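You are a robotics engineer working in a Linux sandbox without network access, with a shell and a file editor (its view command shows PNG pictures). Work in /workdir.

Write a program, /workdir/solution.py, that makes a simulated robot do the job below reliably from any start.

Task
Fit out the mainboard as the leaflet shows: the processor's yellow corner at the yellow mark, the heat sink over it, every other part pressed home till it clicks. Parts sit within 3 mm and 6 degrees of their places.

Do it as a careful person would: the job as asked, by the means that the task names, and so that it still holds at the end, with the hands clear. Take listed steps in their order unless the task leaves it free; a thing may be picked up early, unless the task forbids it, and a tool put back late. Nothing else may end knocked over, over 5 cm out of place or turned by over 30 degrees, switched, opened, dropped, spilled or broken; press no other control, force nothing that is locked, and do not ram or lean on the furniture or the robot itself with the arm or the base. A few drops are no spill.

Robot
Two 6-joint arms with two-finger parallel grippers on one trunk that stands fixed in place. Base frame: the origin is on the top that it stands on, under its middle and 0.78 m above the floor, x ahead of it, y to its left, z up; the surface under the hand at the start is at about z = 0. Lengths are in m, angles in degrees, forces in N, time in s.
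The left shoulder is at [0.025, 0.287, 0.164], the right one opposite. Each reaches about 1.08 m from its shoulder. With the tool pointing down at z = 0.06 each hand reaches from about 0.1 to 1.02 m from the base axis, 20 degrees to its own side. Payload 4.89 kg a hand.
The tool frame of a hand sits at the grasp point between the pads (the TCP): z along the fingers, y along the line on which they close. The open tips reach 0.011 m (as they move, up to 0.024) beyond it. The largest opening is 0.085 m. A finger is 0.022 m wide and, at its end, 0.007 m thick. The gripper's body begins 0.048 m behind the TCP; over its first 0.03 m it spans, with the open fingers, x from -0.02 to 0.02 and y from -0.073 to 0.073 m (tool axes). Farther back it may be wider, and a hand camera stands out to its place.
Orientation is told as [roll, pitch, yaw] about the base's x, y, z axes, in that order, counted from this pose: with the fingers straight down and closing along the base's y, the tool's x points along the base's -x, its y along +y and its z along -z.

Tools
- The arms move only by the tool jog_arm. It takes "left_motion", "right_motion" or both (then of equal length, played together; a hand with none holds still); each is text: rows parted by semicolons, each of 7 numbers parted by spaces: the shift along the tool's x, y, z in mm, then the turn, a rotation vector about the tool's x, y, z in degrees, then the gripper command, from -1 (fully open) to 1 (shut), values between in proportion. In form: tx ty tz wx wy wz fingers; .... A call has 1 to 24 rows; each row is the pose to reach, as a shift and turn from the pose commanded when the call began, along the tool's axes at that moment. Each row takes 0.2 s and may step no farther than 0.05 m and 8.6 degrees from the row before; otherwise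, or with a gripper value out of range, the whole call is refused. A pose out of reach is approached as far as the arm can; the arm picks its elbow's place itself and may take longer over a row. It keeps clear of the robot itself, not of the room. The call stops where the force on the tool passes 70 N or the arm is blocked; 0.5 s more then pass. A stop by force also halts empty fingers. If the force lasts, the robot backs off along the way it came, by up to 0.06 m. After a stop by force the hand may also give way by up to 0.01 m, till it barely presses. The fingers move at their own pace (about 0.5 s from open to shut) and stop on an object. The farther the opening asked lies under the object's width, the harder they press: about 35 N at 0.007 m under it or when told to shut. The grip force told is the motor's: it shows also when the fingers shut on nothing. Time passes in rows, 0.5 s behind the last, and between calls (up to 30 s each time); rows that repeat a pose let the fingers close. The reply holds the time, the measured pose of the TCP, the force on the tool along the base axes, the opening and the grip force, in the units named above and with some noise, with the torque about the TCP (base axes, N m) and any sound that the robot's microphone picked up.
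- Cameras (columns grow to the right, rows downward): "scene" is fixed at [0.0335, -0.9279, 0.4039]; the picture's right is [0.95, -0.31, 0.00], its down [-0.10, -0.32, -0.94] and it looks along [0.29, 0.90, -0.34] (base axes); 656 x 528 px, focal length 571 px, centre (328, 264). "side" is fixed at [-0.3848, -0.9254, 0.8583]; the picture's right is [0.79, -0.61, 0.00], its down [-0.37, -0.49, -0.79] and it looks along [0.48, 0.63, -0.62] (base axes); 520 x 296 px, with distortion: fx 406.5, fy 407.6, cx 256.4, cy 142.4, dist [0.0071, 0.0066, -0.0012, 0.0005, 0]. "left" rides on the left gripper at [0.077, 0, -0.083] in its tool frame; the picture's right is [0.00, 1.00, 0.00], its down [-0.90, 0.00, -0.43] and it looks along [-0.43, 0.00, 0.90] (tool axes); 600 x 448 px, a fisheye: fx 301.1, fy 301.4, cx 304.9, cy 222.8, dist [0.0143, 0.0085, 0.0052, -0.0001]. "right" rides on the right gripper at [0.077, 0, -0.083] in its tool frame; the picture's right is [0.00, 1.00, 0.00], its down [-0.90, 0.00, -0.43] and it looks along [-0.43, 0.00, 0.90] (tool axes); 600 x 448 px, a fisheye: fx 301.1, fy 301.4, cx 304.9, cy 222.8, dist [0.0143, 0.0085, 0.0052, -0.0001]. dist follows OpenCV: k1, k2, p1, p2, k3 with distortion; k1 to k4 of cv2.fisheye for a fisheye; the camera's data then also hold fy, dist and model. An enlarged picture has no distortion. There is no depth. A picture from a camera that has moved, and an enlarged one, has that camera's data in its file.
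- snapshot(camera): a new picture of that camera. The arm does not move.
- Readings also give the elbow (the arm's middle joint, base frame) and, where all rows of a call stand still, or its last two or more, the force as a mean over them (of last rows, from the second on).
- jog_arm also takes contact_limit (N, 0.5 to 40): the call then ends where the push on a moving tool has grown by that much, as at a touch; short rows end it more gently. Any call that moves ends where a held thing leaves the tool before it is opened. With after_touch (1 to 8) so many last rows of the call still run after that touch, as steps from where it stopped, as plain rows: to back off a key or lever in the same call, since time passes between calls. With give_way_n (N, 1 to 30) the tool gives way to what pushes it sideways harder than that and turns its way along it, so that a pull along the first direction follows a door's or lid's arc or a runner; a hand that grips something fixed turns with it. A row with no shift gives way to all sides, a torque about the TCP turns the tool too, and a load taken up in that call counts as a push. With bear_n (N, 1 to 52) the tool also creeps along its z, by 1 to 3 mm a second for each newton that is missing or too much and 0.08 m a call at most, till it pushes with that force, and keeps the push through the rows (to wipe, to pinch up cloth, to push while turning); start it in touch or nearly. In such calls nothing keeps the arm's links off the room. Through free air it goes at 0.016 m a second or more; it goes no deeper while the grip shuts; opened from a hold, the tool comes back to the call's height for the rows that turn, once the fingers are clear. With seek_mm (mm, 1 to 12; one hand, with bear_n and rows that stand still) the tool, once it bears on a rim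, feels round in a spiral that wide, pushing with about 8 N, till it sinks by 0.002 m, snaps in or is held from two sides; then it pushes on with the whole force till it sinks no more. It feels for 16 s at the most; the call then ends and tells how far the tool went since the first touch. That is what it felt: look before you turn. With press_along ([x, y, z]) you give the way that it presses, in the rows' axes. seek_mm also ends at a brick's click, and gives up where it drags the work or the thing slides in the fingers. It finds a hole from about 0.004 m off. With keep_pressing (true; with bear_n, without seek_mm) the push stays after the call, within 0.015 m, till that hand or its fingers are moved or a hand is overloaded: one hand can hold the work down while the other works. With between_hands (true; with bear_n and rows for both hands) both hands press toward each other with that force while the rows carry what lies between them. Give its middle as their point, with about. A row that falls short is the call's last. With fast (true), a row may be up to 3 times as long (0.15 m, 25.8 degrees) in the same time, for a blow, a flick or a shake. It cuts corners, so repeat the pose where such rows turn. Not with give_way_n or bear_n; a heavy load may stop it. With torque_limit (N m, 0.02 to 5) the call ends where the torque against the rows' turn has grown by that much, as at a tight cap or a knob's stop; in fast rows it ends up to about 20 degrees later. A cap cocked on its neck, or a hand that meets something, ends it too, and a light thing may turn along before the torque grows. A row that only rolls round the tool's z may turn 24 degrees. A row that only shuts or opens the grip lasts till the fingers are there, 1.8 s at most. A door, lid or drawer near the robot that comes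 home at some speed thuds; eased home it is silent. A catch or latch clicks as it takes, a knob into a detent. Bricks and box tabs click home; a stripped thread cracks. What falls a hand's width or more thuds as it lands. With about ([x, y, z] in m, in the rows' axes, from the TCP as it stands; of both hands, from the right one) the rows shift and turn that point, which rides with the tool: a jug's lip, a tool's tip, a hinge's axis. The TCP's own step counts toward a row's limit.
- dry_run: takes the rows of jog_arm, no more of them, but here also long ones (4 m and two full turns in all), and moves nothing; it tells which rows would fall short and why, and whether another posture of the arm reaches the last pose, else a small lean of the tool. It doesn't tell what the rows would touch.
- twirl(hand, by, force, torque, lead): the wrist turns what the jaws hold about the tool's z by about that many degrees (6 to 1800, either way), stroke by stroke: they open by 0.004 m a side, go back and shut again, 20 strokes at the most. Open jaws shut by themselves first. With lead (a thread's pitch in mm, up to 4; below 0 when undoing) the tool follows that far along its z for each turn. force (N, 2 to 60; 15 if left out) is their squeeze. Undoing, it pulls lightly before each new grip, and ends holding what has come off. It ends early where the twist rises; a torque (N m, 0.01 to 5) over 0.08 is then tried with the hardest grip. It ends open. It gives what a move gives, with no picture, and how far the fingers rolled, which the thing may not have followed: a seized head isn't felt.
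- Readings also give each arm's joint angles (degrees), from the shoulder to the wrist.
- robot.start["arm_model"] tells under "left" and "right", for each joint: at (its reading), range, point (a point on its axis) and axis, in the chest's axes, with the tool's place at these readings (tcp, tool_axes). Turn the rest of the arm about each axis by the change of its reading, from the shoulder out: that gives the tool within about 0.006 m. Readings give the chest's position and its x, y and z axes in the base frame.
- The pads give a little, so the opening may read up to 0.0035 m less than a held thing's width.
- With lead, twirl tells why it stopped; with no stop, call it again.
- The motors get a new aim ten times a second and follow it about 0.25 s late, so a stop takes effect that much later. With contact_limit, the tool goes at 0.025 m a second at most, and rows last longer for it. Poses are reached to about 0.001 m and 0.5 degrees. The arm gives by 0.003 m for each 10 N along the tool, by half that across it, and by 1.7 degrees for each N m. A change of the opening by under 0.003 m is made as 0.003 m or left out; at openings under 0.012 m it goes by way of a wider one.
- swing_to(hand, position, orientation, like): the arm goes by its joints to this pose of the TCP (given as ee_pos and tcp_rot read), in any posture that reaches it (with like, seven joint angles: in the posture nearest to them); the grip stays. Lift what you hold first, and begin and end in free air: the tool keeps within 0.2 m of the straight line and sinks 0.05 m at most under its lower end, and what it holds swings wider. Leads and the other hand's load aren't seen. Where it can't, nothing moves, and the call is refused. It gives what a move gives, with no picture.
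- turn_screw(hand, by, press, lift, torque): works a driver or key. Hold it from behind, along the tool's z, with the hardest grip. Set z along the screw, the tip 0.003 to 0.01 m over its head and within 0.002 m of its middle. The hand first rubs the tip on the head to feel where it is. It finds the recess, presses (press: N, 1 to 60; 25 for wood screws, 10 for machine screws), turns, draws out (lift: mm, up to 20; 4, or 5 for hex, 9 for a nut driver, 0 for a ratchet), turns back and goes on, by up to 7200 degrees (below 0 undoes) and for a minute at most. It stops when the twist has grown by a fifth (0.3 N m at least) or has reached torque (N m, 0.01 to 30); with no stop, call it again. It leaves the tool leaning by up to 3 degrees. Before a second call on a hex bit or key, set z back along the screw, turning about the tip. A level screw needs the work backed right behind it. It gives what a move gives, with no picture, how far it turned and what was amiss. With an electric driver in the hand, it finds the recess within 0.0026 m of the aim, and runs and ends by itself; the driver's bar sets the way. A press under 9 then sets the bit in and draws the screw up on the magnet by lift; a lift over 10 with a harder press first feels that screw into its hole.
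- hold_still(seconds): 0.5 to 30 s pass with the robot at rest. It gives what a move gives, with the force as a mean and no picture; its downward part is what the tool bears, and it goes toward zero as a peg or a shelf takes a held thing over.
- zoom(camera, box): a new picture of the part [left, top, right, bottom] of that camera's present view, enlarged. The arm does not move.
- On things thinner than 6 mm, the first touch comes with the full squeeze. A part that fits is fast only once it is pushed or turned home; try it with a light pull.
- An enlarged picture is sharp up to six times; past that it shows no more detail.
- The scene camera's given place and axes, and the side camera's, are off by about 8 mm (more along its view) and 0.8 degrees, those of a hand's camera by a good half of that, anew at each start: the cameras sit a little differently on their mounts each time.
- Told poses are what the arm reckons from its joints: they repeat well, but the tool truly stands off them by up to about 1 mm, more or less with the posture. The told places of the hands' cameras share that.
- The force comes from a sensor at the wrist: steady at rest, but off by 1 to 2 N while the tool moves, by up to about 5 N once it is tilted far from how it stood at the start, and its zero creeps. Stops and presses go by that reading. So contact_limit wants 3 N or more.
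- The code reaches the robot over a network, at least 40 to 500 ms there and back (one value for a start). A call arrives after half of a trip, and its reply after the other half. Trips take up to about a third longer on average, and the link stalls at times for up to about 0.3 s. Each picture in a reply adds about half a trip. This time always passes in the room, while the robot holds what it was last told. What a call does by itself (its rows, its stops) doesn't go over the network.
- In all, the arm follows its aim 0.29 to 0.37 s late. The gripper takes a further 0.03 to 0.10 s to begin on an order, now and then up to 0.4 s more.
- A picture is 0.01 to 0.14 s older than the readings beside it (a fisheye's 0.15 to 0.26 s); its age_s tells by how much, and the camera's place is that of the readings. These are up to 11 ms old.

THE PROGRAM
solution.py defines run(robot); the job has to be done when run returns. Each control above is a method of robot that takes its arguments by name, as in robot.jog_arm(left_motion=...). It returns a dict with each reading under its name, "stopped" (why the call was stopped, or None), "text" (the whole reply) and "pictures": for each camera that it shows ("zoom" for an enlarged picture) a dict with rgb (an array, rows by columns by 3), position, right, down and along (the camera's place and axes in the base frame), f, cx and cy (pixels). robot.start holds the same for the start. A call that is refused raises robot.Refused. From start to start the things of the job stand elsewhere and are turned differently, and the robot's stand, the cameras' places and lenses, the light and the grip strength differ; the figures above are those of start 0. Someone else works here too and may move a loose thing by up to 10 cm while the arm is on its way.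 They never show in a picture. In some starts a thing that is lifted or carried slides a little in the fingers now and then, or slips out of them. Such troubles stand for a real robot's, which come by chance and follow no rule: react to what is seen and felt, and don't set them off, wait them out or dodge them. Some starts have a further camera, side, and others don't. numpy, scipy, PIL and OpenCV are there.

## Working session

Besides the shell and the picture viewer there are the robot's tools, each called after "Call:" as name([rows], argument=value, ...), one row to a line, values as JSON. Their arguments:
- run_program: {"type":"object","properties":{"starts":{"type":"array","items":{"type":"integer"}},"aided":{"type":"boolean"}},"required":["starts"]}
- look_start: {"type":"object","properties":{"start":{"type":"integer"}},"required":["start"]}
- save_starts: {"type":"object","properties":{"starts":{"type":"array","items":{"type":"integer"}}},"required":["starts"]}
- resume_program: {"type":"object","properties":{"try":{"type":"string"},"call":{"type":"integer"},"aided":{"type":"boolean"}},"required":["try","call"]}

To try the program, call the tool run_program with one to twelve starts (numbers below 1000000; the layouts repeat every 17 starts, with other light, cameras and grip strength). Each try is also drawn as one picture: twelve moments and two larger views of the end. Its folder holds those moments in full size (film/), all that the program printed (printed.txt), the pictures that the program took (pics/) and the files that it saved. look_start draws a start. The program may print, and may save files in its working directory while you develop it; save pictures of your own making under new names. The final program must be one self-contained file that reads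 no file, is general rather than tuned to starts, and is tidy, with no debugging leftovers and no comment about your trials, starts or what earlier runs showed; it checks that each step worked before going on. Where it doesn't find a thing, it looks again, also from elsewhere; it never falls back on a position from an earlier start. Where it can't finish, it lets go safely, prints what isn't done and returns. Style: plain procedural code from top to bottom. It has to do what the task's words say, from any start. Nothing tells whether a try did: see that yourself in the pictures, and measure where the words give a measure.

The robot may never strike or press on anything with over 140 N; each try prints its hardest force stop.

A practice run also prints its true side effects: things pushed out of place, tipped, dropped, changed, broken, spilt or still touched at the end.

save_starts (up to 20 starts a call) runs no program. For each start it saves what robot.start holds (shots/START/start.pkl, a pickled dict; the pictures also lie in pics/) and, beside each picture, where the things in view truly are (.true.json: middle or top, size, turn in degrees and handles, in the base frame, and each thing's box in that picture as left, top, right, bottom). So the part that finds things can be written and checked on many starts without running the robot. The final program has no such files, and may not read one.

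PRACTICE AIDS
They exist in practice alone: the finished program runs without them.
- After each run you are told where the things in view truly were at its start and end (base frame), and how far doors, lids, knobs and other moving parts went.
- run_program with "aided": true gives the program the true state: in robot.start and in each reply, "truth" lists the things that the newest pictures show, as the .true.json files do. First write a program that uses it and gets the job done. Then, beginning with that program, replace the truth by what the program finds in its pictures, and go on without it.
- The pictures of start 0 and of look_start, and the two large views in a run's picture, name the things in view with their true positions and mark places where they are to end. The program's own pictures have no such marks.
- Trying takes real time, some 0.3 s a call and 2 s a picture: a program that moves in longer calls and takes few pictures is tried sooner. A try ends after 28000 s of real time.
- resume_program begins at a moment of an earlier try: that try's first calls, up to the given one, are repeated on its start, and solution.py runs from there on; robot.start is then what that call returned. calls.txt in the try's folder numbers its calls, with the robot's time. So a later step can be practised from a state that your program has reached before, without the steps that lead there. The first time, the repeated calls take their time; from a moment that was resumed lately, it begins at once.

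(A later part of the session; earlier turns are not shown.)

```bash
cd /workdir; cat src/c_arm.py src/d_things.py
```

```text
# ---------------------------------------------------------------- solids, to keep things clear of each other
# A solid is a box, rounded out by a radius, in one row: middle, three axes, half sizes, radius.


def solid(x0, x1, y0, y1, z0, z1, radius=0.0):
    low, high = np.array([x0, y0, z0], float), np.array([x1, y1, z1], float)
    return np.r_[(low + high) / 2, np.eye(3).ravel(), np.abs(high - low) / 2, radius]


def post(x, y, length, width, top, foot=0.0):
    return solid(x - length / 2, x + length / 2, y - width / 2, y + width / 2, foot, top)


def rod(a, b, radius):
    axes = frame(a, np.array([0.6, 0.7, 0.4]), b - a)[:3, :3].T
    return np.r_[(a + b) / 2, axes.ravel(), 0, 0, np.linalg.norm(b - a) / 2, radius]


def carried(pose, solids):
    solids = np.array(solids, float).reshape(-1, 16)
    solids[:, :3] = apply(pose, solids[:, :3])
    solids[:, 3:12] = (solids[:, 3:12].reshape(-1, 3, 3) @ pose[:3, :3].T).reshape(-1, 9)
    return solids


def gap(first, second, enough=30.0):
    """The least distance between two sets of solids (rather too small than too large), up to enough."""
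    reach1, reach2 = (np.einsum("nij,ni->nj", np.abs(s[:, 3:12].reshape(-1, 3, 3)), s[:, 12:15]) + s[:, 15:]
                      for s in (first, second))
    apart = second[None, :, :3] - first[:, None, :3]
    i, j = np.nonzero((np.abs(apart) - reach1[:, None] - reach2[None] < enough).all(axis=2))
    if len(i) == 0:
        return enough
    a, b, apart = first[i], second[j], apart[i, j]
    axes_a, axes_b = a[:, 3:12].reshape(-1, 3, 3), b[:, 3:12].reshape(-1, 3, 3)
    own = np.concatenate([axes_a, axes_b], axis=1)
    lines = np.concatenate([own, np.cross(axes_a[:, :, None], axes_b[:, None]).reshape(-1, 9, 3), apart[:, None],
                            apart[:, None] - own * (own @ apart[:, :, None])], axis=1)
    lines = unit(lines + 1e-7)
    widths = np.abs(lines @ own.transpose(0, 2, 1)) @ np.c_[a[:, 12:15], b[:, 12:15]][:, :, None]
    spaces = (np.abs(lines @ apart[:, :, None]) - widths)[:, :, 0].max(axis=1) - a[:, 15] - b[:, 15]
    return min(enough, spaces.min())


def behind(solids, points, eye):
    """Which of these points the solids hide from the eye."""
    if len(solids) == 0 or len(points) == 0:
        return np.zeros(len(points), bool)
    sight = rod(eye, points.mean(axis=0), np.linalg.norm(points - points.mean(axis=0), axis=1).max())
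    nearest = np.clip((solids[:, :3] - sight[:3]) @ sight[9:12], -sight[14], sight[14])[:, None] * sight[9:12] + sight[:3]
    solids = solids[np.linalg.norm(solids[:, :3] - nearest, axis=1) < np.linalg.norm(solids[:, 12:], axis=1) * 1.5 + sight[15]]
    axes, half = solids[:, 3:12].reshape(-1, 3, 3), np.maximum(solids[:, 12:15] + 0.85 * solids[:, 15:] - 0.4, 0)
    origin = np.einsum("nij,nj->ni", axes, eye - solids[:, :3])
    way = ((points - eye) @ axes.reshape(-1, 3).T).reshape(len(points), -1, 3) + 1e-9
    middle, spread = -origin / way, half / np.abs(way)
    enter, leave = (middle - spread).max(axis=2), (middle + spread).min(axis=2)
    return ((enter < leave) & (enter > 0) & (enter < 1)).any(axis=1)


# ---------------------------------------------------------------- the arms

HANDS = ("right", "left")
OTHER = dict(left="right", right="left")
MIRROR = dict(right=np.eye(4), left=np.diag([1.0, -1, 1, 1]))
SHOULDER = np.array([60.0, -420, 164])  # of the right arm; the left one is its mirror image
UPPER_ARM, FOREARM, WRIST_OFFSET, WRIST, TOOL_LENGTH = 426.2, 392.0, 134.0, 100.0, 242.1
JOINT_RANGE = np.array([[-165, 165], [-90, 107], [12, 158], [-60, 265], [22, 158], [-173, 173]])
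DOWN = turn(EY, 180)
WIDEST = 85.0


def joints_for(hand, tool):
    """The joint angles for this pose of the tool, or None where it is out of reach."""
    tool = MIRROR[hand] @ tool
    x, z = tool[:3, 0], tool[:3, 2]
    wrist = tool[:3, 3] - TOOL_LENGTH * z - SHOULDER
    radius = np.hypot(wrist[0], wrist[1])
    if radius < WRIST_OFFSET + 25:
        return None
    q1 = np.arctan2(wrist[1], wrist[0]) - np.arcsin(WRIST_OFFSET / radius)
    out, side = np.array([np.cos(q1), np.sin(q1), 0]), np.array([-np.sin(q1), np.cos(q1), 0])
    back = unit(np.cross(side, z))
    ahead, up = (wrist + WRIST * back) @ out, (wrist + WRIST * back)[2]
    bend = (ahead ** 2 + up ** 2 - UPPER_ARM ** 2 - FOREARM ** 2) / (2 * UPPER_ARM * FOREARM)
    if abs(bend) > 1:
        return None
    q3 = np.arccos(bend)
    q2 = np.arctan2(ahead, up) - np.arctan2(FOREARM * np.sin(q3), UPPER_ARM + FOREARM * bend)
    q = np.degrees([q1, q2, q3, q2 + q3 + np.arctan2(-back[2], -back @ out), np.arccos(np.clip(side @ z, -1, 1)),
                    np.arctan2(np.cross(back, x) @ z, back @ x)])
    q[0] = wrapped(q[0])
    return q if (q > JOINT_RANGE[:, 0]).all() and (q < JOINT_RANGE[:, 1]).all() else None


def arm_at(hand, q):
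    """The tool's pose at these joint angles, and the links as solids, from the shoulder outward."""
    q1, q2, q3, q4, q5, q6 = np.radians(q)
    out, side = np.array([np.cos(q1), np.sin(q1), 0]), np.array([-np.sin(q1), np.cos(q1), 0])
    elbow = SHOULDER + UPPER_ARM * (np.sin(q2) * out + np.cos(q2) * EZ)
    joint = elbow + FOREARM * (np.sin(q2 + q3) * out + np.cos(q2 + q3) * EZ)
    back = -np.cos(q4 - q2 - q3) * out - np.sin(q4 - q2 - q3) * EZ
    wrist = joint + WRIST_OFFSET * side - WRIST * back
    z = np.cos(q5) * side + np.sin(q5) * np.cross(back, side)
    x = np.cos(q6) * back + np.sin(q6) * np.cross(z, back)
    flip = np.diag(MIRROR[hand])[:3]
    links = [(SHOULDER, SHOULDER + 160 * side, 62), (SHOULDER + 138 * side, elbow + 138 * side, 52),
             (elbow, elbow + 160 * side, 62), (elbow, joint, 45),
             (joint - 15 * side, joint + WRIST_OFFSET * side, 44), (wrist + 125 * back, wrist, 44),
             (wrist - 25 * z, wrist + 70 * z, 44)]
    return (frame(flip * (wrist + TOOL_LENGTH * z), flip * x, flip * z),
            np.array([rod(flip * a, flip * b, radius) for a, b, radius in links]))


def tip_ahead(opening):
    """How far the finger tips reach beyond the TCP."""
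    return np.sqrt(57.15 ** 2 - (opening / 2 - 6) ** 2) - 33.15


@cache
def finger_solids(narrow, wide):
    """The room that the fingers take, in the tool's frame, while they go from one opening to the other."""
    inner, outer, tip, root = narrow / 2, wide / 2, tip_ahead(narrow), tip_ahead(wide) - 37
    solids = []
    for side in (-1, 1):
        solids += [solid(-half, half, side * inner, side * (outer + thick), back, front) for half, thick, back, front in
                   ((11, 6.5, root, tip), (7.3, 13, root, tip - 5), (17, 31, root - 20, tip - 37))]
        joint, knuckle = np.array([0, side * (outer + 24), root - 10]), np.array([0, side * (52 + wide / 7), -64 - wide / 4])
        solids += [*carried(frame(joint, EX, knuckle - joint), solid(-17, 17, -10, 10, 0, np.linalg.norm(knuckle - joint) + 9))]
    return np.array(solids)


HAND_BODY = np.array([solid(-21, 21, -46, 46, -92, -48), solid(-30, 30, -34, 34, -135, -85, 10),
                      solid(-56, -35, -25, 25, -120, -82), solid(38, 92, -20, 20, -122, -84, 4)])
FOOT = np.array([rod(SHOULDER * [1, s, 0], SHOULDER * [1, s, z], radius)
                 for s in (-1, 1) for z, radius in ((0.05, 78), (1.1, 63))])

# ---------------------------------------------------------------- talking to the robot

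now = dict(clicks=0)  # the robot, its newest reply, the hand at work, and how many clicks have been heard
commanded = {}  # by hand: the pose last commanded, and how many readings bear it out
opening_asked = dict(left=WIDEST, right=WIDEST)
held = dict(left=None, right=None)  # a thing's name, and its pose in the tool's frame


def tool_of(hand):
    pose = shift(*np.array(now["reply"][hand + "_ee_pos"]) * 1000)
    pose[:3, :3] = Rotation.from_euler("xyz", now["reply"][hand + "_tcp_rot"], degrees=True).as_matrix()
    return pose @ DOWN


def joints_of(hand):
    return np.delete(np.array(now["reply"][hand + "_joint angles"], float), 2)


def opening_of(hand):
    return now["reply"][hand + "_width"] * 1000


def jog(hand, poses, opening=None, **options):
    """Leads the tool through these poses, a row each. Gives why it was stopped, or None.

    Rows count from the commanded pose. That isn't told, so it is reckoned along and drawn toward the readings.
    """
    if opening is not None:
        opening_asked[hand] = opening
    grip = np.clip(1 - 2 * opening_asked[hand] / WIDEST, -1, 1)
    while poses:
        aim, readings = commanded.get(hand, (tool_of(hand), 1))
        steps = [to_step(inverse(aim) @ pose) for pose in poses[:24]]
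        steps = steps[:next((n for n, step in enumerate(steps) if np.linalg.norm(step[3:]) > 160), 24)]
        rows = "; ".join(" ".join(f"{number:.3f}" for number in [*step, grip]) for step in steps)
        now["reply"] = now["robot"].jog_arm(**{hand + "_motion": rows}, **options)
        now["clicks"] += "heard: snap" in now["reply"]["text"]
        aim = poses[len(steps) - 1]
        if now["reply"]["stopped"] or "bear_n" in options or np.abs(to_step(inverse(aim) @ tool_of(hand))).max() > 2:
            commanded[hand] = tool_of(hand), 1
        elif np.abs(steps).max() > 1:
            commanded[hand] = between(aim, tool_of(hand), 1 / (readings + 1)), min(readings + 1, 4)
        if now["reply"]["stopped"]:
            return now["reply"]["stopped"]
        poses = poses[len(steps):]
    return None


def aim_of(hand):
    return commanded.get(hand, (tool_of(hand), 1))[0]


def between(start, goal, share):
    return start @ from_step(to_step(inverse(start) @ goal) * share)


def line(start, goal, stride=40.0):
    step = to_step(inverse(start) @ goal)
    count = int(max(np.linalg.norm(step[:3]) / stride, np.linalg.norm(step[3:]) / 7)) + 1
    return [between(start, goal, (n + 1) / count) for n in range(count)]


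def slide(hand, goal, stride=20.0, **options):
    return jog(hand, line(aim_of(hand), goal, stride), **options)


def set_fingers(hand, opening):
    return jog(hand, [aim_of(hand)], opening)


# ---------------------------------------------------------------- what the things look like
# A part's frame has its origin in the middle of what it rests on when it is fitted, and z up.
# The board's frame has its origin on the bench under the processor's socket, x toward the regulators' seats.

QUARTERS = [turn(EZ, 90 * n) for n in range(4)]
HALVES = QUARTERS[::2]
CORNERS = [(x, y) for x in (-1, 1) for y in (-1, 1)]


def moved(pose, pieces):
    return [apply(pose, piece) for piece in pieces]


def finned(length, width, height, count):
    return [block(0, 0, length, width, 0, 2.4)] + [block(0, y, length, 1.5, 2.4, height)
                                                   for y in np.linspace(0.75 - width / 2, width / 2 - 0.75, count)]


def plate(x, y, length, width):
    return np.vstack([block(x, y, length, width, 0, 7), block(x, y, length - 2, width - 2, 7, 8)])


def well(x, y, length, width, foot, top, wall, chamfer=1.5):
    """Four walls round a hole, with a chamfer at its mouth."""
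    a, b = length / 2, width / 2
    cut = [(0, foot), (0, top), (wall - chamfer, top), (wall, top - chamfer), (wall, foot)]
    return ([np.array([[x + u, y + s * (b - v), z] for u in (-a, a) for v, z in cut]) for s in (-1, 1)]
            + [np.array([[x + s * (a - v), y + u, z] for u in (wall - b, b - wall) for v, z in cut]) for s in (-1, 1)])


def corner_guides(x, y, length, width, foot, top, leg, wall):
    return [box(x + u * length / 2, x + u * (length / 2 - p), y + v * width / 2, y + v * (width / 2 - q), foot, top)
            for u, v in CORNERS for p, q in ((leg, wall), (wall, leg))]


def bounds(pieces):
    return [solid(*np.c_[piece.min(axis=0), piece.max(axis=0)].ravel()) for piece in pieces]


def kind(pieces, solids=None, **more):
    shape = make_shape(pieces, max(0.8, np.ptp(np.vstack(pieces), axis=0).max() / 90))
    low, high = shape["corners"].min(axis=0), shape["corners"].max(axis=0)
    return dict(shape=shape, solids=np.array(bounds(pieces) if solids is None else solids), middle=(low + high) / 2,
                size=high - low, radius=np.linalg.norm(high - low) / 2, **more)


def card_kind(tab, rear, front, top):
    pieces = [box(-0.8, 0.8, -tab / 2, tab / 2, 0, 9), box(-0.8, 0.8, rear, front, 9, top),
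              box(-15, 2.6, front, front + 2, 5, top + 12)]
    return kind(pieces, bounds(pieces + [box(-12, 0, rear + 4, front, 13, top - 10)]), front=front, top=top)


MEMORY_ROWS = (-66, -88, 66, 88)
CAPACITORS = [(-57, y) for y in range(-42, 43, 12)] + [(-140, -50), (-140, 10), (-120, 20), (-120, 30)]
CELL_CLIPS = [piece for n in range(4) for piece in
              moved(shift(-129, -26) @ turn(EZ, 45 + 90 * n), [box(10.4, 13.2, -2.5, 2.5, 12, 20)])]
SEAT_GUIDES = (corner_guides(0, 0, 44.2, 44.2, 17, 20, 10, 2.5) + corner_guides(-115, -80, 39, 39, 12, 18, 7, 2)
               + corner_guides(65, -26, 19.1, 47.1, 12, 18, 7, 2) + corner_guides(65, 26, 19.1, 47.1, 12, 18, 7, 2))
BOARD_FITTINGS = ([block(0, 0, 44.2, 44.2, 12, 16.8), block(-115, -80, 31, 30, 12, 14)]
                  + [block(65, y, 11, 38, 12, 14) for y in (-26, 26)]
                  + [block(-78, y, 6, 7, 12, 24) for y in MEMORY_ROWS]
                  + [cone(2.5, 2.5, 12, 32, 0, y, 12) for y in (-40, 40)] + [cone(8.5, 8.5, 12, 17, -129, -26)])
BOARD_WELLS = ([(40 * u, 40 * v, 10, 10, 12, 21.4, 2.65) for u, v in CORNERS] + [(-91, -46, 11.6, 11.6, 12, 19, 3.05)]
               + [(-5, y, 139.6, 7.7, 12, 21, 2.8) for y in MEMORY_ROWS]
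               + [(-95, 47, 8.2, 91, 12, 22, 3), (-135, 72, 8.2, 41, 12, 22, 3)])
HOLDER_WELLS = [(19, -4, 8.2, 91, 8, 16.5, 3), (-19, 10, 8.2, 41, 8, 16.5, 3)]
RACK_WELLS = [(0, y, 139.6, 7.7, 8, 16, 2.8) for y in (-40.5, -13.5, 13.5, 40.5)]
TRAY_WELLS = [(100, y, 11.4, 11.4, 8, 17.2, 3.35) for y in (4, -32, -68, -104)] + [(100, -143.8, 12.1, 12.1, 8, 14.6, 3.27)]


def fixture_kind(pieces, wells, more_solids=()):
    return kind(pieces + [piece for row in wells for piece in well(*row)],
                bounds(pieces) + [post(*row[:4], row[5]) for row in wells] + list(more_solids))


KINDS = {
    "processor": kind([block(0, 0, 37.5, 37.5, 0, 1.2), block(0, 0, 36.4, 29, 1.2, 4.4),
                       prism([(-17.5, 13.5), (-6, 13.5), (-17.5, 2)], 4.4, 4.5)]),
    "regulator heat sink": kind(finned(14, 42, 24, 11), [post(0, 0, 14, 42, 24)]),
    "chipset heat sink": kind(finned(34, 34, 18, 9), [post(0, 0, 34, 34, 18)]),
    "beeper": kind([cone(7, 7, 0, 12), cone(2.4, 2.4, -4.5, 0), cone(1.6, 2.4, -5.5, -4.5)]),
    "coin cell": kind([cone(10, 10, 0, 3.2)]),
    "memory stick": kind([block(0, 0, 133, 1.3, 0, 9), box(-66.5, -46.5, -2.6, 2.6, 9, 35.6),
                          box(-46.5, 66.5, -2.6, 2.6, 9, 35.6)]),
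    "round heat sink": kind([prism([(u * p, v * q) for u, v in CORNERS for p, q in ((48, 43), (46.5, 46.5), (43, 48))], 0, 3),
                             block(0, 0, 55.8, 55.8, 27, 30), cone(12, 12, 30, 30.1)]
                            + corner_guides(0, 0, 55.8, 55.8, 30, 35, 12, 2.4)
                            + [cone(2.9, 2.9, 3, 3.05, x, y, 12) for x in (-40, 0, 40) for y in (-40, 40)],
                            [post(0, 0, 96, 96, 3), post(0, 0, 55.8, 55.8, 30)]
                            + bounds(corner_guides(0, 0, 55.8, 55.8, 30, 35, 12, 2.4))),
    "push pin": kind([cone(7, 7, 10, 23.2), cone(7, 6.2, 23.2, 24), cone(5.5, 7, 8, 10), cone(5.5, 5.5, 0, 8),
                      cone(2, 2, -7, 0), cone(1.1, 2, -8.5, -7)],
                     [post(0, 0, 14, 14, 24), post(0, 0, 4, 4, 0, -8.5)]),
    "fan": kind([block(0, 0, 50, 50, 0, 15), cone(23, 23, 15, 15.05), cone(9, 9, 15, 15.1)], [post(0, 0, 50, 50, 15)]),
    "blue card": card_kind(84, -68, 78.3, 58),
    "yellow card": card_kind(34, -36, 53, 54),
    "board": fixture_kind([box(-162, 92, -138, 154, 0, 8)] + BOARD_FITTINGS + SEAT_GUIDES + CELL_CLIPS
                          + [block(0, 0, 34, 34, 16.8, 17), cone(4, 4, 17, 17.1, -129, -26, 12),
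                             prism([(-34, 34), (-18, 34), (-34, 18)], 12, 12.8)], BOARD_WELLS,
                          [solid(-150, 80, -114, 130, 0, 12), solid(-64, 73, 108, 132, 0, 38),
                           solid(-66, -12, -115, -104, 0, 27), *[post(x, y, 7, 7, 22) for x, y in CAPACITORS],
                           *[post(-5, y, 140, 7, 21) for y in (-99, -77, 77, 99)],
                           *[post(x, y, 26, 26, 17) for x in (-144, 74) for y in (-109, 125)]]),
    "tray": fixture_kind([plate(45.5, -68, 155, 200)], TRAY_WELLS, [post(0, 0, 28, 28, 14.8), post(0, -58, 14, 14, 14.8)]),
    "rack": fixture_kind([plate(0, 0, 156, 112)], RACK_WELLS),
    "holder": fixture_kind([plate(0, 0, 80, 176)], HOLDER_WELLS),
    "leaflet": kind([box(0, 192, -208, 208, 0, 1.5), apply(turn(EY, 26), box(0, 1.5, -208, 208, 0, 315))],
                    [*carried(turn(EY, 25), solid(0, 16, -208, 208, 0, 325)), solid(0, 192, -208, 208, 0, 2),
                     solid(100, 192, -170, 170, 0, 200)]),
}
ROOM = np.array([solid(-150, 1200, -1500, 1200, -50, 0), solid(-45, 45, -45, 45, 0, 130),
                 solid(800, 1500, -1500, 1200, 0, 700)])
NEXT_STATION = np.array([solid(150, 800, -1500, -585, 0, 130), solid(520, 800, -1500, -640, 0, 300)])  # y from the board
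LEAFLET_ZONE = carried(shift(530) @ turn(EY, 24), solid(0, 250, -350, 350, 0, 335))  # kept clear of till it is found

things = {}  # by name: kind, pose, and whether it is fitted


def solids_of(name):
    return carried(things[name]["pose"], KINDS[things[name]["kind"]]["solids"])


def middle_of(name):
    return apply(things[name]["pose"], KINDS[things[name]["kind"]]["middle"])


def arm_solids(hand):
    tool = tool_of(hand)
    return np.vstack([arm_at(hand, joints_of(hand))[1], carried(tool, HAND_BODY), carried(tool, finger_solids(0, WIDEST))])


def in_hand(name):
    return any(load and load[0] == name for load in held.values())


def on_bench(but=()):
    """The solids of the arms' feet and of all things that aren't in a hand."""
    return np.vstack([FOOT] + [solids_of(name) for name in things if name not in but and not in_hand(name)])


def standing_about(but=()):
    """All solids that an arm has to keep clear of, apart from the arms."""
    next_station = carried(shift(y=things["board"]["pose"][1, 3] if "board" in things else 0), NEXT_STATION)
    return np.vstack([ROOM, next_station, on_bench(but)] + ([] if "leaflet" in things else [LEAFLET_ZONE]))
```

```bash
cd /workdir; cat src/e_move.py src/f_look.py src/g_plan.py
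```

```text
# ---------------------------------------------------------------- getting about

LOW_THINGS = np.array([solid(-150, 1200, -1500, 1200, -50, 30)])  # where things may lie that haven't been seen
ASIDE, BEHIND = np.array([-60, -18, 95, 77, 90]), np.array([-162, 5, 65, 70, 90])  # postures of a waiting arm


def arm_room(hand, tool, around):
    """By how much the arm keeps clear of these solids, of itself and of its joints' ends; below 0 where it doesn't."""
    q = joints_for(hand, tool)
    if q is None:
        return -99.0
    links, body = arm_at(hand, q)[1], carried(tool, HAND_BODY)
    return min(gap(body, around) - 5, gap(links[2:], around) - 12, gap(body, links[3:5]) - 5,
               gap(np.vstack([body, links[4:]]), links[:2]) - 10, 2 * np.abs(q[:, None] - JOINT_RANGE).min() - 8)


def working_end(hand):
    """The fingers and what they hold, as solids in the tool's frame."""
    fingers = finger_solids(*sorted((opening_of(hand), max(opening_of(hand), opening_asked[hand]))))
    if held[hand]:
        return np.vstack([fingers, carried(held[hand][1], KINDS[things[held[hand][0]]["kind"]]["solids"])])
    return fingers


def sweep(hand, start, goal, straight):
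    """Poses from start to goal along which the joints turn evenly: on a straight line, or round the arm's base."""
    first, last = joints_for(hand, start), joints_for(hand, goal)
    if first is None or last is None:
        return None
    base = apply(MIRROR[hand], SHOULDER)
    a, b = start[:3, 3] - base, goal[:3, 3] - base
    poses = []
    for share in np.linspace(0, 1, 61):
        pose = arm_at(hand, first + share * (last - first))[0]
        way = a + share * (b - a)
        if not straight:
            way[:2] = (pose[:3, 3] - base)[:2]
        pose[:3, 3] = base + way
        poses.append(pose)
    return poses


def paced(poses, stride):
    """Rows along this path that start and end gently."""
    steps = [to_step(inverse(a) @ b) for a, b in zip(poses, poses[1:])]
    run = np.cumsum([0] + [max(np.linalg.norm(s[:3]) / stride, np.linalg.norm(s[3:]) / 7.5) + 1e-9 for s in steps])
    marks = np.linspace(0, run[-1], int(run[-1]) + 2)[1:-1] if run[-1] < 2 else np.linspace(0.5, run[-1] - 0.5, int(run[-1]) + 1)
    places = np.interp(marks, run, np.arange(len(poses)))
    return [between(poses[int(n)], poses[int(n) + 1], n % 1) for n in places] + [poses[-1]]


def path_is_clear(hand, poses, around):
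    """The working end may begin and end close to things, but has to keep well clear of them on the way."""
    end = working_end(hand)
    own = np.vstack([around, LOW_THINGS])
    at_ends = [gap(carried(pose, end), own) for pose in (poses[0], poses[-1])]
    least = min(0.0, *(arm_room(hand, pose, around) - 0.5 for pose in (poses[0], poses[-1])))
    joints = [joints_for(hand, pose) for pose in poses]
    if any(q is None for q in joints) or np.abs(np.diff(joints, axis=0)).max() > 25:
        return False
    for pose, q in zip(poses, joints):
        if arm_room(hand, pose, around) < least:
            return False
        need = min(12, *(room - 0.5 + 0.3 * np.linalg.norm((pose - at)[:2, 3])
                         for room, at in zip(at_ends, (poses[0], poses[-1]))))
        if gap(carried(pose, end), np.vstack([own, arm_at(hand, q)[1][:2]])) < need:
            return False
    return True


def leg(hand, start, goal, around):
    """Rows from one pose up, across and down to another, as low as is safe; None where there is no such way."""
    for height in (0, 70, 100, 140, 190, 260, 340, 420):
        if height == 0 or height > min(start[2, 3], goal[2, 3]):
            up, over = (shift(z=max(0, height - pose[2, 3])) @ pose for pose in (start, goal))
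            for straight in (True, False):
                across = sweep(hand, up, over, straight)
                poses = [start, *line(start, up), *across[1:-1], over, *line(over, goal)] if across else None
                if poses and path_is_clear(hand, [start] + paced(poses, 15), around):
                    return paced(poses, 45)
    return None


def route(hand, goal):
    """Rows that lead the tool to the goal, if need be by way of a posture with the arm drawn in."""
    start, other = aim_of(hand), arm_solids(OTHER[hand])
    other[:, 15] += 0 if is_parked(OTHER[hand], BEHIND) else 35
    around = np.vstack([standing_about(), other])
    if arm_room(hand, goal, around) < -3:
        return None
    rows, last = leg(hand, start, goal, around), joints_for(hand, goal)
    for swing, wrist in ((10, last[5]), (last[0], last[5]), (-30, joints_of(hand)[5]), (35, 0)):
        if rows is None:
            via = arm_at(hand, [swing, -18, 103, 85, 90, wrist])[0]
            first = leg(hand, start, via, around)
            second = first and leg(hand, via, goal, around)
            rows = second and first + second
    return rows


def is_parked(hand, posture):
    return np.abs(joints_of(hand)[:5] - posture).max() < 6


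def park(hand, posture):
    """Swings an arm out of the other one's way."""
    if not is_parked(hand, BEHIND) and not is_parked(hand, posture):
        jog(hand, route(hand, arm_at(hand, [*posture, np.clip(joints_of(hand)[5], -90, 90)])[0]) or [])


def travel(hand, goal):
    """Takes the tool to the goal through free air. Gives why it didn't get there, or None."""
    if now.get("hand") != hand:
        park(OTHER[hand], ASIDE)
        now["hand"] = hand
    rows = route(hand, goal)
    if rows is None:
        park(OTHER[hand], BEHIND)
        rows = route(hand, goal)
    if rows is None:
        return "no way there"
    stopped = jog(hand, rows)
    miss = to_step(inverse(tool_of(hand)) @ goal)
    return stopped or ("fell short" if np.linalg.norm(miss[:3]) > 5 or np.linalg.norm(miss[3:]) > 3 else None)


def all_round(hand, but=()):
    """All that this hand has to keep clear of, when the other arm is as far out of its way as it gets."""
    return np.vstack([standing_about(but), arm_at(OTHER[hand], [*BEHIND, 0])[1]])


# ---------------------------------------------------------------- looking with a hand's camera

CAMERA = frame([77, 0, -83], EY, np.array([-0.4292, 0, 0.9033]))  # in the tool's frame, as drawn
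mount = dict(left=CAMERA, right=CAMERA)  # how each camera truly sits


def zoom(hand, points):
    """An enlarged picture that takes in these points."""
    lens, tool = now["robot"].start["pictures"][hand], tool_of(hand)
    wide = dict(pose=tool @ mount[hand], f=np.array([lens["f"], lens["fy"]]),
                centre=np.array([lens["cx"], lens["cy"]]), dist=list(lens["dist"]))
    pixels, size = project(wide, points), np.array(lens["rgb"].shape[1::-1])
    half = np.clip(np.ptp(pixels, axis=0).max() / 2, 30, size.min() / 2)
    middle = np.clip((pixels.min(axis=0) + pixels.max(axis=0)) / 2, half, size - half)
    picture = now["robot"].zoom(camera=hand, box=[float(n) for n in (*(middle - half), *(middle + half))])["pictures"]["zoom"]
    return dict(rgb=picture["rgb"], pose=wide["pose"], f=picture["f"], centre=np.array([picture["cx"], picture["cy"]]) - 0.5,
                hand=hand, tool=tool, opening=opening_of(hand), covers=[],
                arms=np.vstack([arm_at(side, joints_of(side))[1] for side in HANDS]))


def ball(centre, radius):
    return centre + radius * np.vstack([np.eye(3), -np.eye(3)])


def with_covers(view, name):
    """Notes in the view what may stand in front of this thing."""
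    load = held[view["hand"]]
    own = finger_solids(view["opening"], view["opening"])
    if load and load[0] != name:
        own = np.vstack([own, carried(load[1], KINDS[things[load[0]]["kind"]]["solids"])])
    view["covers"] = np.vstack([on_bench([name]), carried(view["tool"], own)])
    return view


def fit_thing(name, views, slack, reaches=(2.0, 1.2, 0.7, 0.5), axes=None):
    thing = things[name]
    return fit_edges(KINDS[thing["kind"]]["shape"], thing["pose"], [with_covers(view, name) for view in views],
                     slack, reaches, axes)


def aimed_at(centre, distance, slant, azimuth):
    """The tool's pose when its camera looks at this point from there."""
    side = turn(EZ, azimuth)
    toward = (side @ turn(EY, slant))[:3, 2]
    return frame(centre + distance * toward, -side[:3, 1], -toward) @ inverse(CAMERA)


def viewpoint(hand, points, distance, name=None, unlike=(), slants=(25, 5, 45)):
    """The nearest pose of the tool from which the camera sees these points, from another side than those given."""
    centre, start = points.mean(axis=0), joints_of(hand)
    around, options = all_round(hand), []
    covers = on_bench([name])
    for slant in slants:
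        for azimuth in range(0, 360, 20):
            tool = aimed_at(centre, distance, slant, azimuth)
            q, toward = joints_for(hand, tool), apply(tool, CAMERA[:3, 3]) - centre
            if q is not None and all(angle_between(toward, other) > 28 for other in unlike):
                options.append((np.abs(q - start).max() + 3 * abs(slant - slants[0]), tool))
    best = (np.inf, None)
    for effort, tool in sorted(options, key=lambda option: option[0]):
        if effort < best[0] and gap(carried(tool, working_end(hand)), around) > 12 and arm_room(hand, tool, around) > 5:
            eye, own = apply(tool, CAMERA[:3, 3]), arm_at(hand, joints_for(hand, tool))[1][:2]
            effort += 300 * behind(np.vstack([covers, own]), points, eye).mean()
            best = min(best, (effort, tool), key=lambda option: option[0])
    return best[1]


def look_round(hand, points, name=None, count=2, nearest=155):
    """Enlarged pictures of these points from several sides."""
    centre = points.mean(axis=0)
    radius = np.linalg.norm(points - centre, axis=1).max()
    views, sides = [], []
    for _ in range(count + 2):
        tools = (viewpoint(hand, points, distance + radius, name, sides) for distance in nearest + np.array([0, 65, 165]))
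        tool = next((tool for tool in tools if tool is not None), None)
        if tool is None or len(views) == count:
            break
        sides.append(apply(tool, CAMERA[:3, 3]) - centre)
        opening_asked[hand] = WIDEST
        if travel(hand, tool) is None:
            views.append(zoom(hand, ball(centre, 1.15 * radius + 10)))
    return views


def outline_of(name):
    """The corners of the box round a thing, drawn in a little."""
    form = KINDS[things[name]["kind"]]
    return apply(things[name]["pose"], form["middle"] + 0.45 * form["size"] * box(-1, 1, -1, 1, -1, 1))


# ---------------------------------------------------------------- how each part is taken and where it goes

SPINS = [turn(EZ, degrees) for degrees in range(0, 360, 15)]
ALL_ROUND = range(-180, 180, 15)


def pinches(centre, closing, width, face, tilts, depths, offsets=(0,), up=EZ, drawback=0.0):
    """Ways to take a part by two opposite faces, each with a cost that falls as more of the face is under the pads.

    face gives their half sizes, across and up. The tool is tilted about the line on which it closes;
    its tips go past the centre by a depth, and it stands beside it by an offset.
    """
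    axes = frame(np.array(centre, float), np.cross(closing, up), up)
    grid = np.linspace(-0.95, 0.95, 20)
    points = np.array([[u * face[0], 0, v * face[1]] for u in grid for v in grid])
    found = []
    for tilt in tilts:
        way = turn(EY, tilt) @ DOWN
        across, ahead = points @ way[:3, 0], points @ way[:3, 2]
        for depth in depths:
            for offset in offsets:
                inset = np.minimum(11 - np.abs(across - offset), depth - ahead)
                area = 4 * face[0] * face[1] * np.clip(inset / 1.5, 0, 1).mean()
                cost = drawback + 15 / np.sqrt(area + 1e-3) + 0.04 * abs(offset)
                found += [dict(pose=axes @ way @ shift(offset, 0, depth - tip_ahead(width)) @ side, width=width, cost=cost,
                               way=(int(np.argmax(closing)), tilt, n)) for n, side in enumerate(HALVES) if area > 14]
    return found


def card_pinches(name):
    front, top = KINDS[name]["front"], KINDS[name]["top"]
    return (pinches((0, 0, top - 6), EX, 1.6, (30, 6), (0,), (0, 2), (0,))
            + pinches((-6.2, front + 1, top + 6), EY, 2, (8.8, 6), range(-180, 180, 10), range(0, 8), range(-9, 10), drawback=3)
            + pinches((0, 0, top / 2), EZ, top, (10, 0.8), (0, 180), (5, 8), up=EX, drawback=3))


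STEPS = (0, -3, 3, -5, 5, -7, 7, -9, 9)
# turns: how the part may be turned and still be the same. entry: how far over its seat it begins to meet it.
# clicks: whether it has to be pressed home. stands: where it can be stood up, if not on the bench.
HANDLING = {
    "processor": dict(turns=[np.eye(4)], entry=3, clicks=False,
                      stands=("tray", [shift(z=14.8) @ quarter for quarter in QUARTERS]),
                      grasps=pinches((0, 0, 2.2), EX, 37.5, (15, 2.2), (0,), (1.9, 1.2))),
    "regulator heat sink": dict(turns=HALVES, entry=4, clicks=True,
                                grasps=pinches((0, 0, 13), EX, 14, (20, 11), (0, -15, 15), (3, 0, -3))
                                + pinches((0, 0, 12), EX, 14, (20, 11), range(30, 331, 15), (-10, -5, 0), drawback=0.5)
                                + pinches((0, 0, 12), EY, 42, (7, 12), ALL_ROUND, (-3, 0, 3, 5), STEPS, drawback=0.3)),
    "chipset heat sink": dict(turns=HALVES, entry=4, clicks=True,
                              grasps=[grasp for closing in (EY, EX) for grasp in
                                      pinches((0, 0, 9), closing, 34, (17, 9), ALL_ROUND, (-2, 1, 4), (0, -5, 5))]),
    "beeper": dict(turns=SPINS, entry=5.5, clicks=True,
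                   stands=("tray", [shift(*TRAY_WELLS[4][:2], 14.6)]),
                   grasps=pinches((0, 0, 6), EY, 14, (2.5, 6), ALL_ROUND, (2, 3, 4, 5), STEPS)
                   + pinches((0, 0, 3.25), EZ, 17.5, (4, 4), (0, -15, 15), (4,), up=EX, drawback=2)),
    "coin cell": dict(turns=SPINS, entry=3.5, clicks=True, short=4.5, stands=("tray", [shift(0, -58, 14.8)]),
                      grasps=pinches((0, 0, 1.6), EY, 20, (8, 1.6), (0,), (1.0, 0.6))),
    "memory stick": dict(turns=[np.eye(4)], entry=7, clicks=True,
                         stands=("rack", [shift(*row[:2], 8.2) @ half for row in RACK_WELLS for half in HALVES]),
                         grasps=pinches((0, 0, 24), EY, 5.2, (30, 11.6), (0, -15, 15), (2, -2))),
    "round heat sink": dict(turns=HALVES, entry=12.5, clicks=False,
                            grasps=[grasp for closing in (EX, EY) for grasp in
                                    pinches((0, 0, 28.5), closing, 55.8, (14, 1.5), (0,), (6,))]),
    "push pin": dict(turns=SPINS, entry=8.5, clicks=True,
                     stands=("tray", [shift(*row[:2], 17.2) for row in TRAY_WELLS[:4]]),
                     grasps=pinches((0, 0, 17), EY, 14, (2.5, 7), ALL_ROUND, (2, 3, 4, 5, 6.5), STEPS)
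                     + pinches((0, 0, 7.75), EZ, 32.5, (4, 4), (0, -15, 15), (4,), up=EX, drawback=2)),
    "fan": dict(turns=QUARTERS, entry=5, clicks=True,
                grasps=pinches((0, 0, 7.5), EY, 50, (20, 7.5), ALL_ROUND, (-1, 2, 4), (0, -5, 5))),
    "blue card": dict(turns=[np.eye(4)], entry=9, clicks=True, grasps=card_pinches("blue card"),
                      stands=("holder", [shift(*HOLDER_WELLS[0][:2], 8.2) @ half for half in HALVES])),
    "yellow card": dict(turns=[np.eye(4)], entry=9, clicks=True, grasps=card_pinches("yellow card"),
                        stands=("holder", [shift(*HOLDER_WELLS[1][:2], 8.2) @ half for half in HALVES])),
}

# The leaflet's steps in their order: the part, what it goes on, and its place there.
JOB = ([("processor", "board", shift(0, 0, 17))]
       + [("regulator heat sink", "board", shift(65, y, 14)) for y in (26, -26)]
       + [("chipset heat sink", "board", shift(-115, -80, 14)), ("beeper", "board", shift(-91, -46, 19)),
          ("coin cell", "board", shift(-129, -26, 17))]
       + [("memory stick", "board", shift(-5, y, 14.3)) for y in MEMORY_ROWS]
       + [("round heat sink", "board", shift(0, 0, 21.4))]
       + [("push pin", "round heat sink", shift(x, y, 3)) for x, y in ((40, 40), (-40, -40), (40, -40), (-40, 40))]
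       + [("fan", "round heat sink", shift(0, 0, 30)),
          ("blue card", "board", shift(-95, 47, 13)), ("yellow card", "board", shift(-135, 72, 13))])


# ---------------------------------------------------------------- planning a move


def lean_costs(poses, grasp, limit, low_camera):
    """For each pose of a part, what it costs that the tool leans, and that its camera is on the low side."""
    lean = np.degrees(np.arccos(np.clip(-poses[:, 2, :3] @ grasp["pose"][:3, 2], -1, 1)))
    dip = np.maximum(0, -poses[:, 2, :3] @ grasp["pose"][:3, 0])
    return np.where(lean <= limit, 1.5 * (lean / limit) ** 2 + low_camera * dip, np.inf)


def cheapest_reach(hand, grasp, poses, costs, around, wrist, known):
    """Of these poses of a part, the one at which the hand holds it with most ease: its cost, number and wrist angle."""
    best = (np.inf, None, None)
    fingers = finger_solids(grasp["width"], grasp["width"] + 4)
    for n in np.argsort(costs):
        if costs[n] >= best[0]:
            break
        tool, key = poses[n] @ grasp["pose"], (hand, n, grasp["way"])
        if key not in known:
            passed = (tool, tool @ shift(z=-45), shift(z=25) @ tool)
            known[key] = min(arm_room(hand, pose, around) for pose in passed), joints_for(hand, tool)
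        room, q = known[key]
        if room >= 0:
            cost = costs[n] + 0.05 * max(0, 10 - room) + abs(q[5] - wrist) / 500
            room = gap(carried(tool, fingers), around, 4) if cost < best[0] else 0
            if room > 0.5 and cost + 0.12 * (4 - room) ** 2 < best[0]:
                best = cost + 0.12 * (4 - room) ** 2, n, q[5]
    return best


def plan_move(name, targets, lean_limit, shunned=(), drawbacks=0.0):
    """The best hand and grasp to bring a part to one of these poses, or None.

    Gives the hand, the grasp, how the part's frame is turned for it, and the target's number.
    """
    if len(targets) == 0:
        return None
    handling, own = HANDLING[things[name]["kind"]], KINDS[things[name]["kind"]]["solids"]
    starts = things[name]["pose"] @ np.array(handling["turns"])
    targets = shift(z=handling.get("short", 0.7)) @ np.array(targets)
    around = {hand: all_round(hand, [name]) for hand in HANDS}
    ways, leans = {grasp["way"]: grasp for grasp in handling["grasps"]}, {}
    for way, grasp in ways.items():
        at_start, at_end = lean_costs(starts, grasp, 62, 0.2), lean_costs(targets, grasp, lean_limit, 1.5) + drawbacks
        leans[way] = at_start.min() + at_end.min(), at_start, at_end
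    options = [(grasp["cost"] + 0.6 * (hand != now["hand"]) + 2.0 * shunned.count((hand, grasp["way"])), hand, grasp)
               for grasp in handling["grasps"] for hand in HANDS if shunned.count((hand, grasp["way"])) < 2]
    best, known_starts, known_ends = (np.inf, None), {}, {}
    for cost, hand, grasp in sorted(options, key=lambda option: option[0] + leans[option[2]["way"]][0]):
        least, at_start, at_end = leans[grasp["way"]]
        if cost + least >= best[0]:
            break
        if "fits" not in grasp:
            grasp["fits"] = gap(carried(grasp["pose"], finger_solids(grasp["width"] + 2, grasp["width"] + 6)), own, 1) > 0.9
        if not grasp["fits"]:
            continue
        first, start, wrist = cheapest_reach(hand, grasp, starts, at_start, around[hand], joints_of(hand)[5], known_starts)
        if cost + first + at_end.min() < best[0]:
            second, end, _ = cheapest_reach(hand, grasp, targets, at_end, around[hand], wrist, known_ends)
            if cost + first + second < best[0]:
                best = cost + first + second, (hand, grasp, handling["turns"][start], end)
    return best[1]


def free_spots(name, count=5):
    """Places on the bench with room round them, near the part and the board."""
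    radius = KINDS[things[name]["kind"]]["radius"]
    around = standing_about([name])[1:]
    spots = [np.array([x, y, 0.0]) for x in range(160, 661, 25) for y in range(-480, 481, 25)]
    spots.sort(key=lambda spot: np.linalg.norm(spot - middle_of(name)) + 1.2 * np.linalg.norm(spot - middle_of("board")))
    chosen = []
    for spot in spots:
        if len(chosen) < count and all(np.linalg.norm(spot - other) > 70 for other in chosen):
            if gap(rod(spot, spot + 60 * EZ, radius)[None], around) > 24:
                chosen.append(spot)
    return chosen


def resting_poses(name, attitudes):
    """The part's poses when it is laid on the bench at a free spot, turned in one of these ways."""
    form = KINDS[things[name]["kind"]]
    poses = []
    for spot in free_spots(name):
        for attitude in attitudes:
            centred = attitude @ shift(*-form["middle"])
            lowest = apply(centred, form["shape"]["corners"])[:, 2].min()
            poses += [shift(*spot[:2], -lowest) @ turn(EZ, yaw) @ centred for yaw in range(0, 360, 45)]
    return poses


def free_stands(name):
    """Where the part can be stood upright: on what, and its poses there."""
    handling, own = HANDLING[things[name]["kind"]], KINDS[things[name]["kind"]]["solids"]
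    if "stands" not in handling:
        return None, resting_poses(name, [np.eye(4)])
    fixture, places = handling["stands"]
    around = standing_about([name, fixture])
    return fixture, [place @ spin for place in places for spin in handling["turns"]
                     if gap(carried(things[fixture]["pose"] @ place, own), around) > 2]
```

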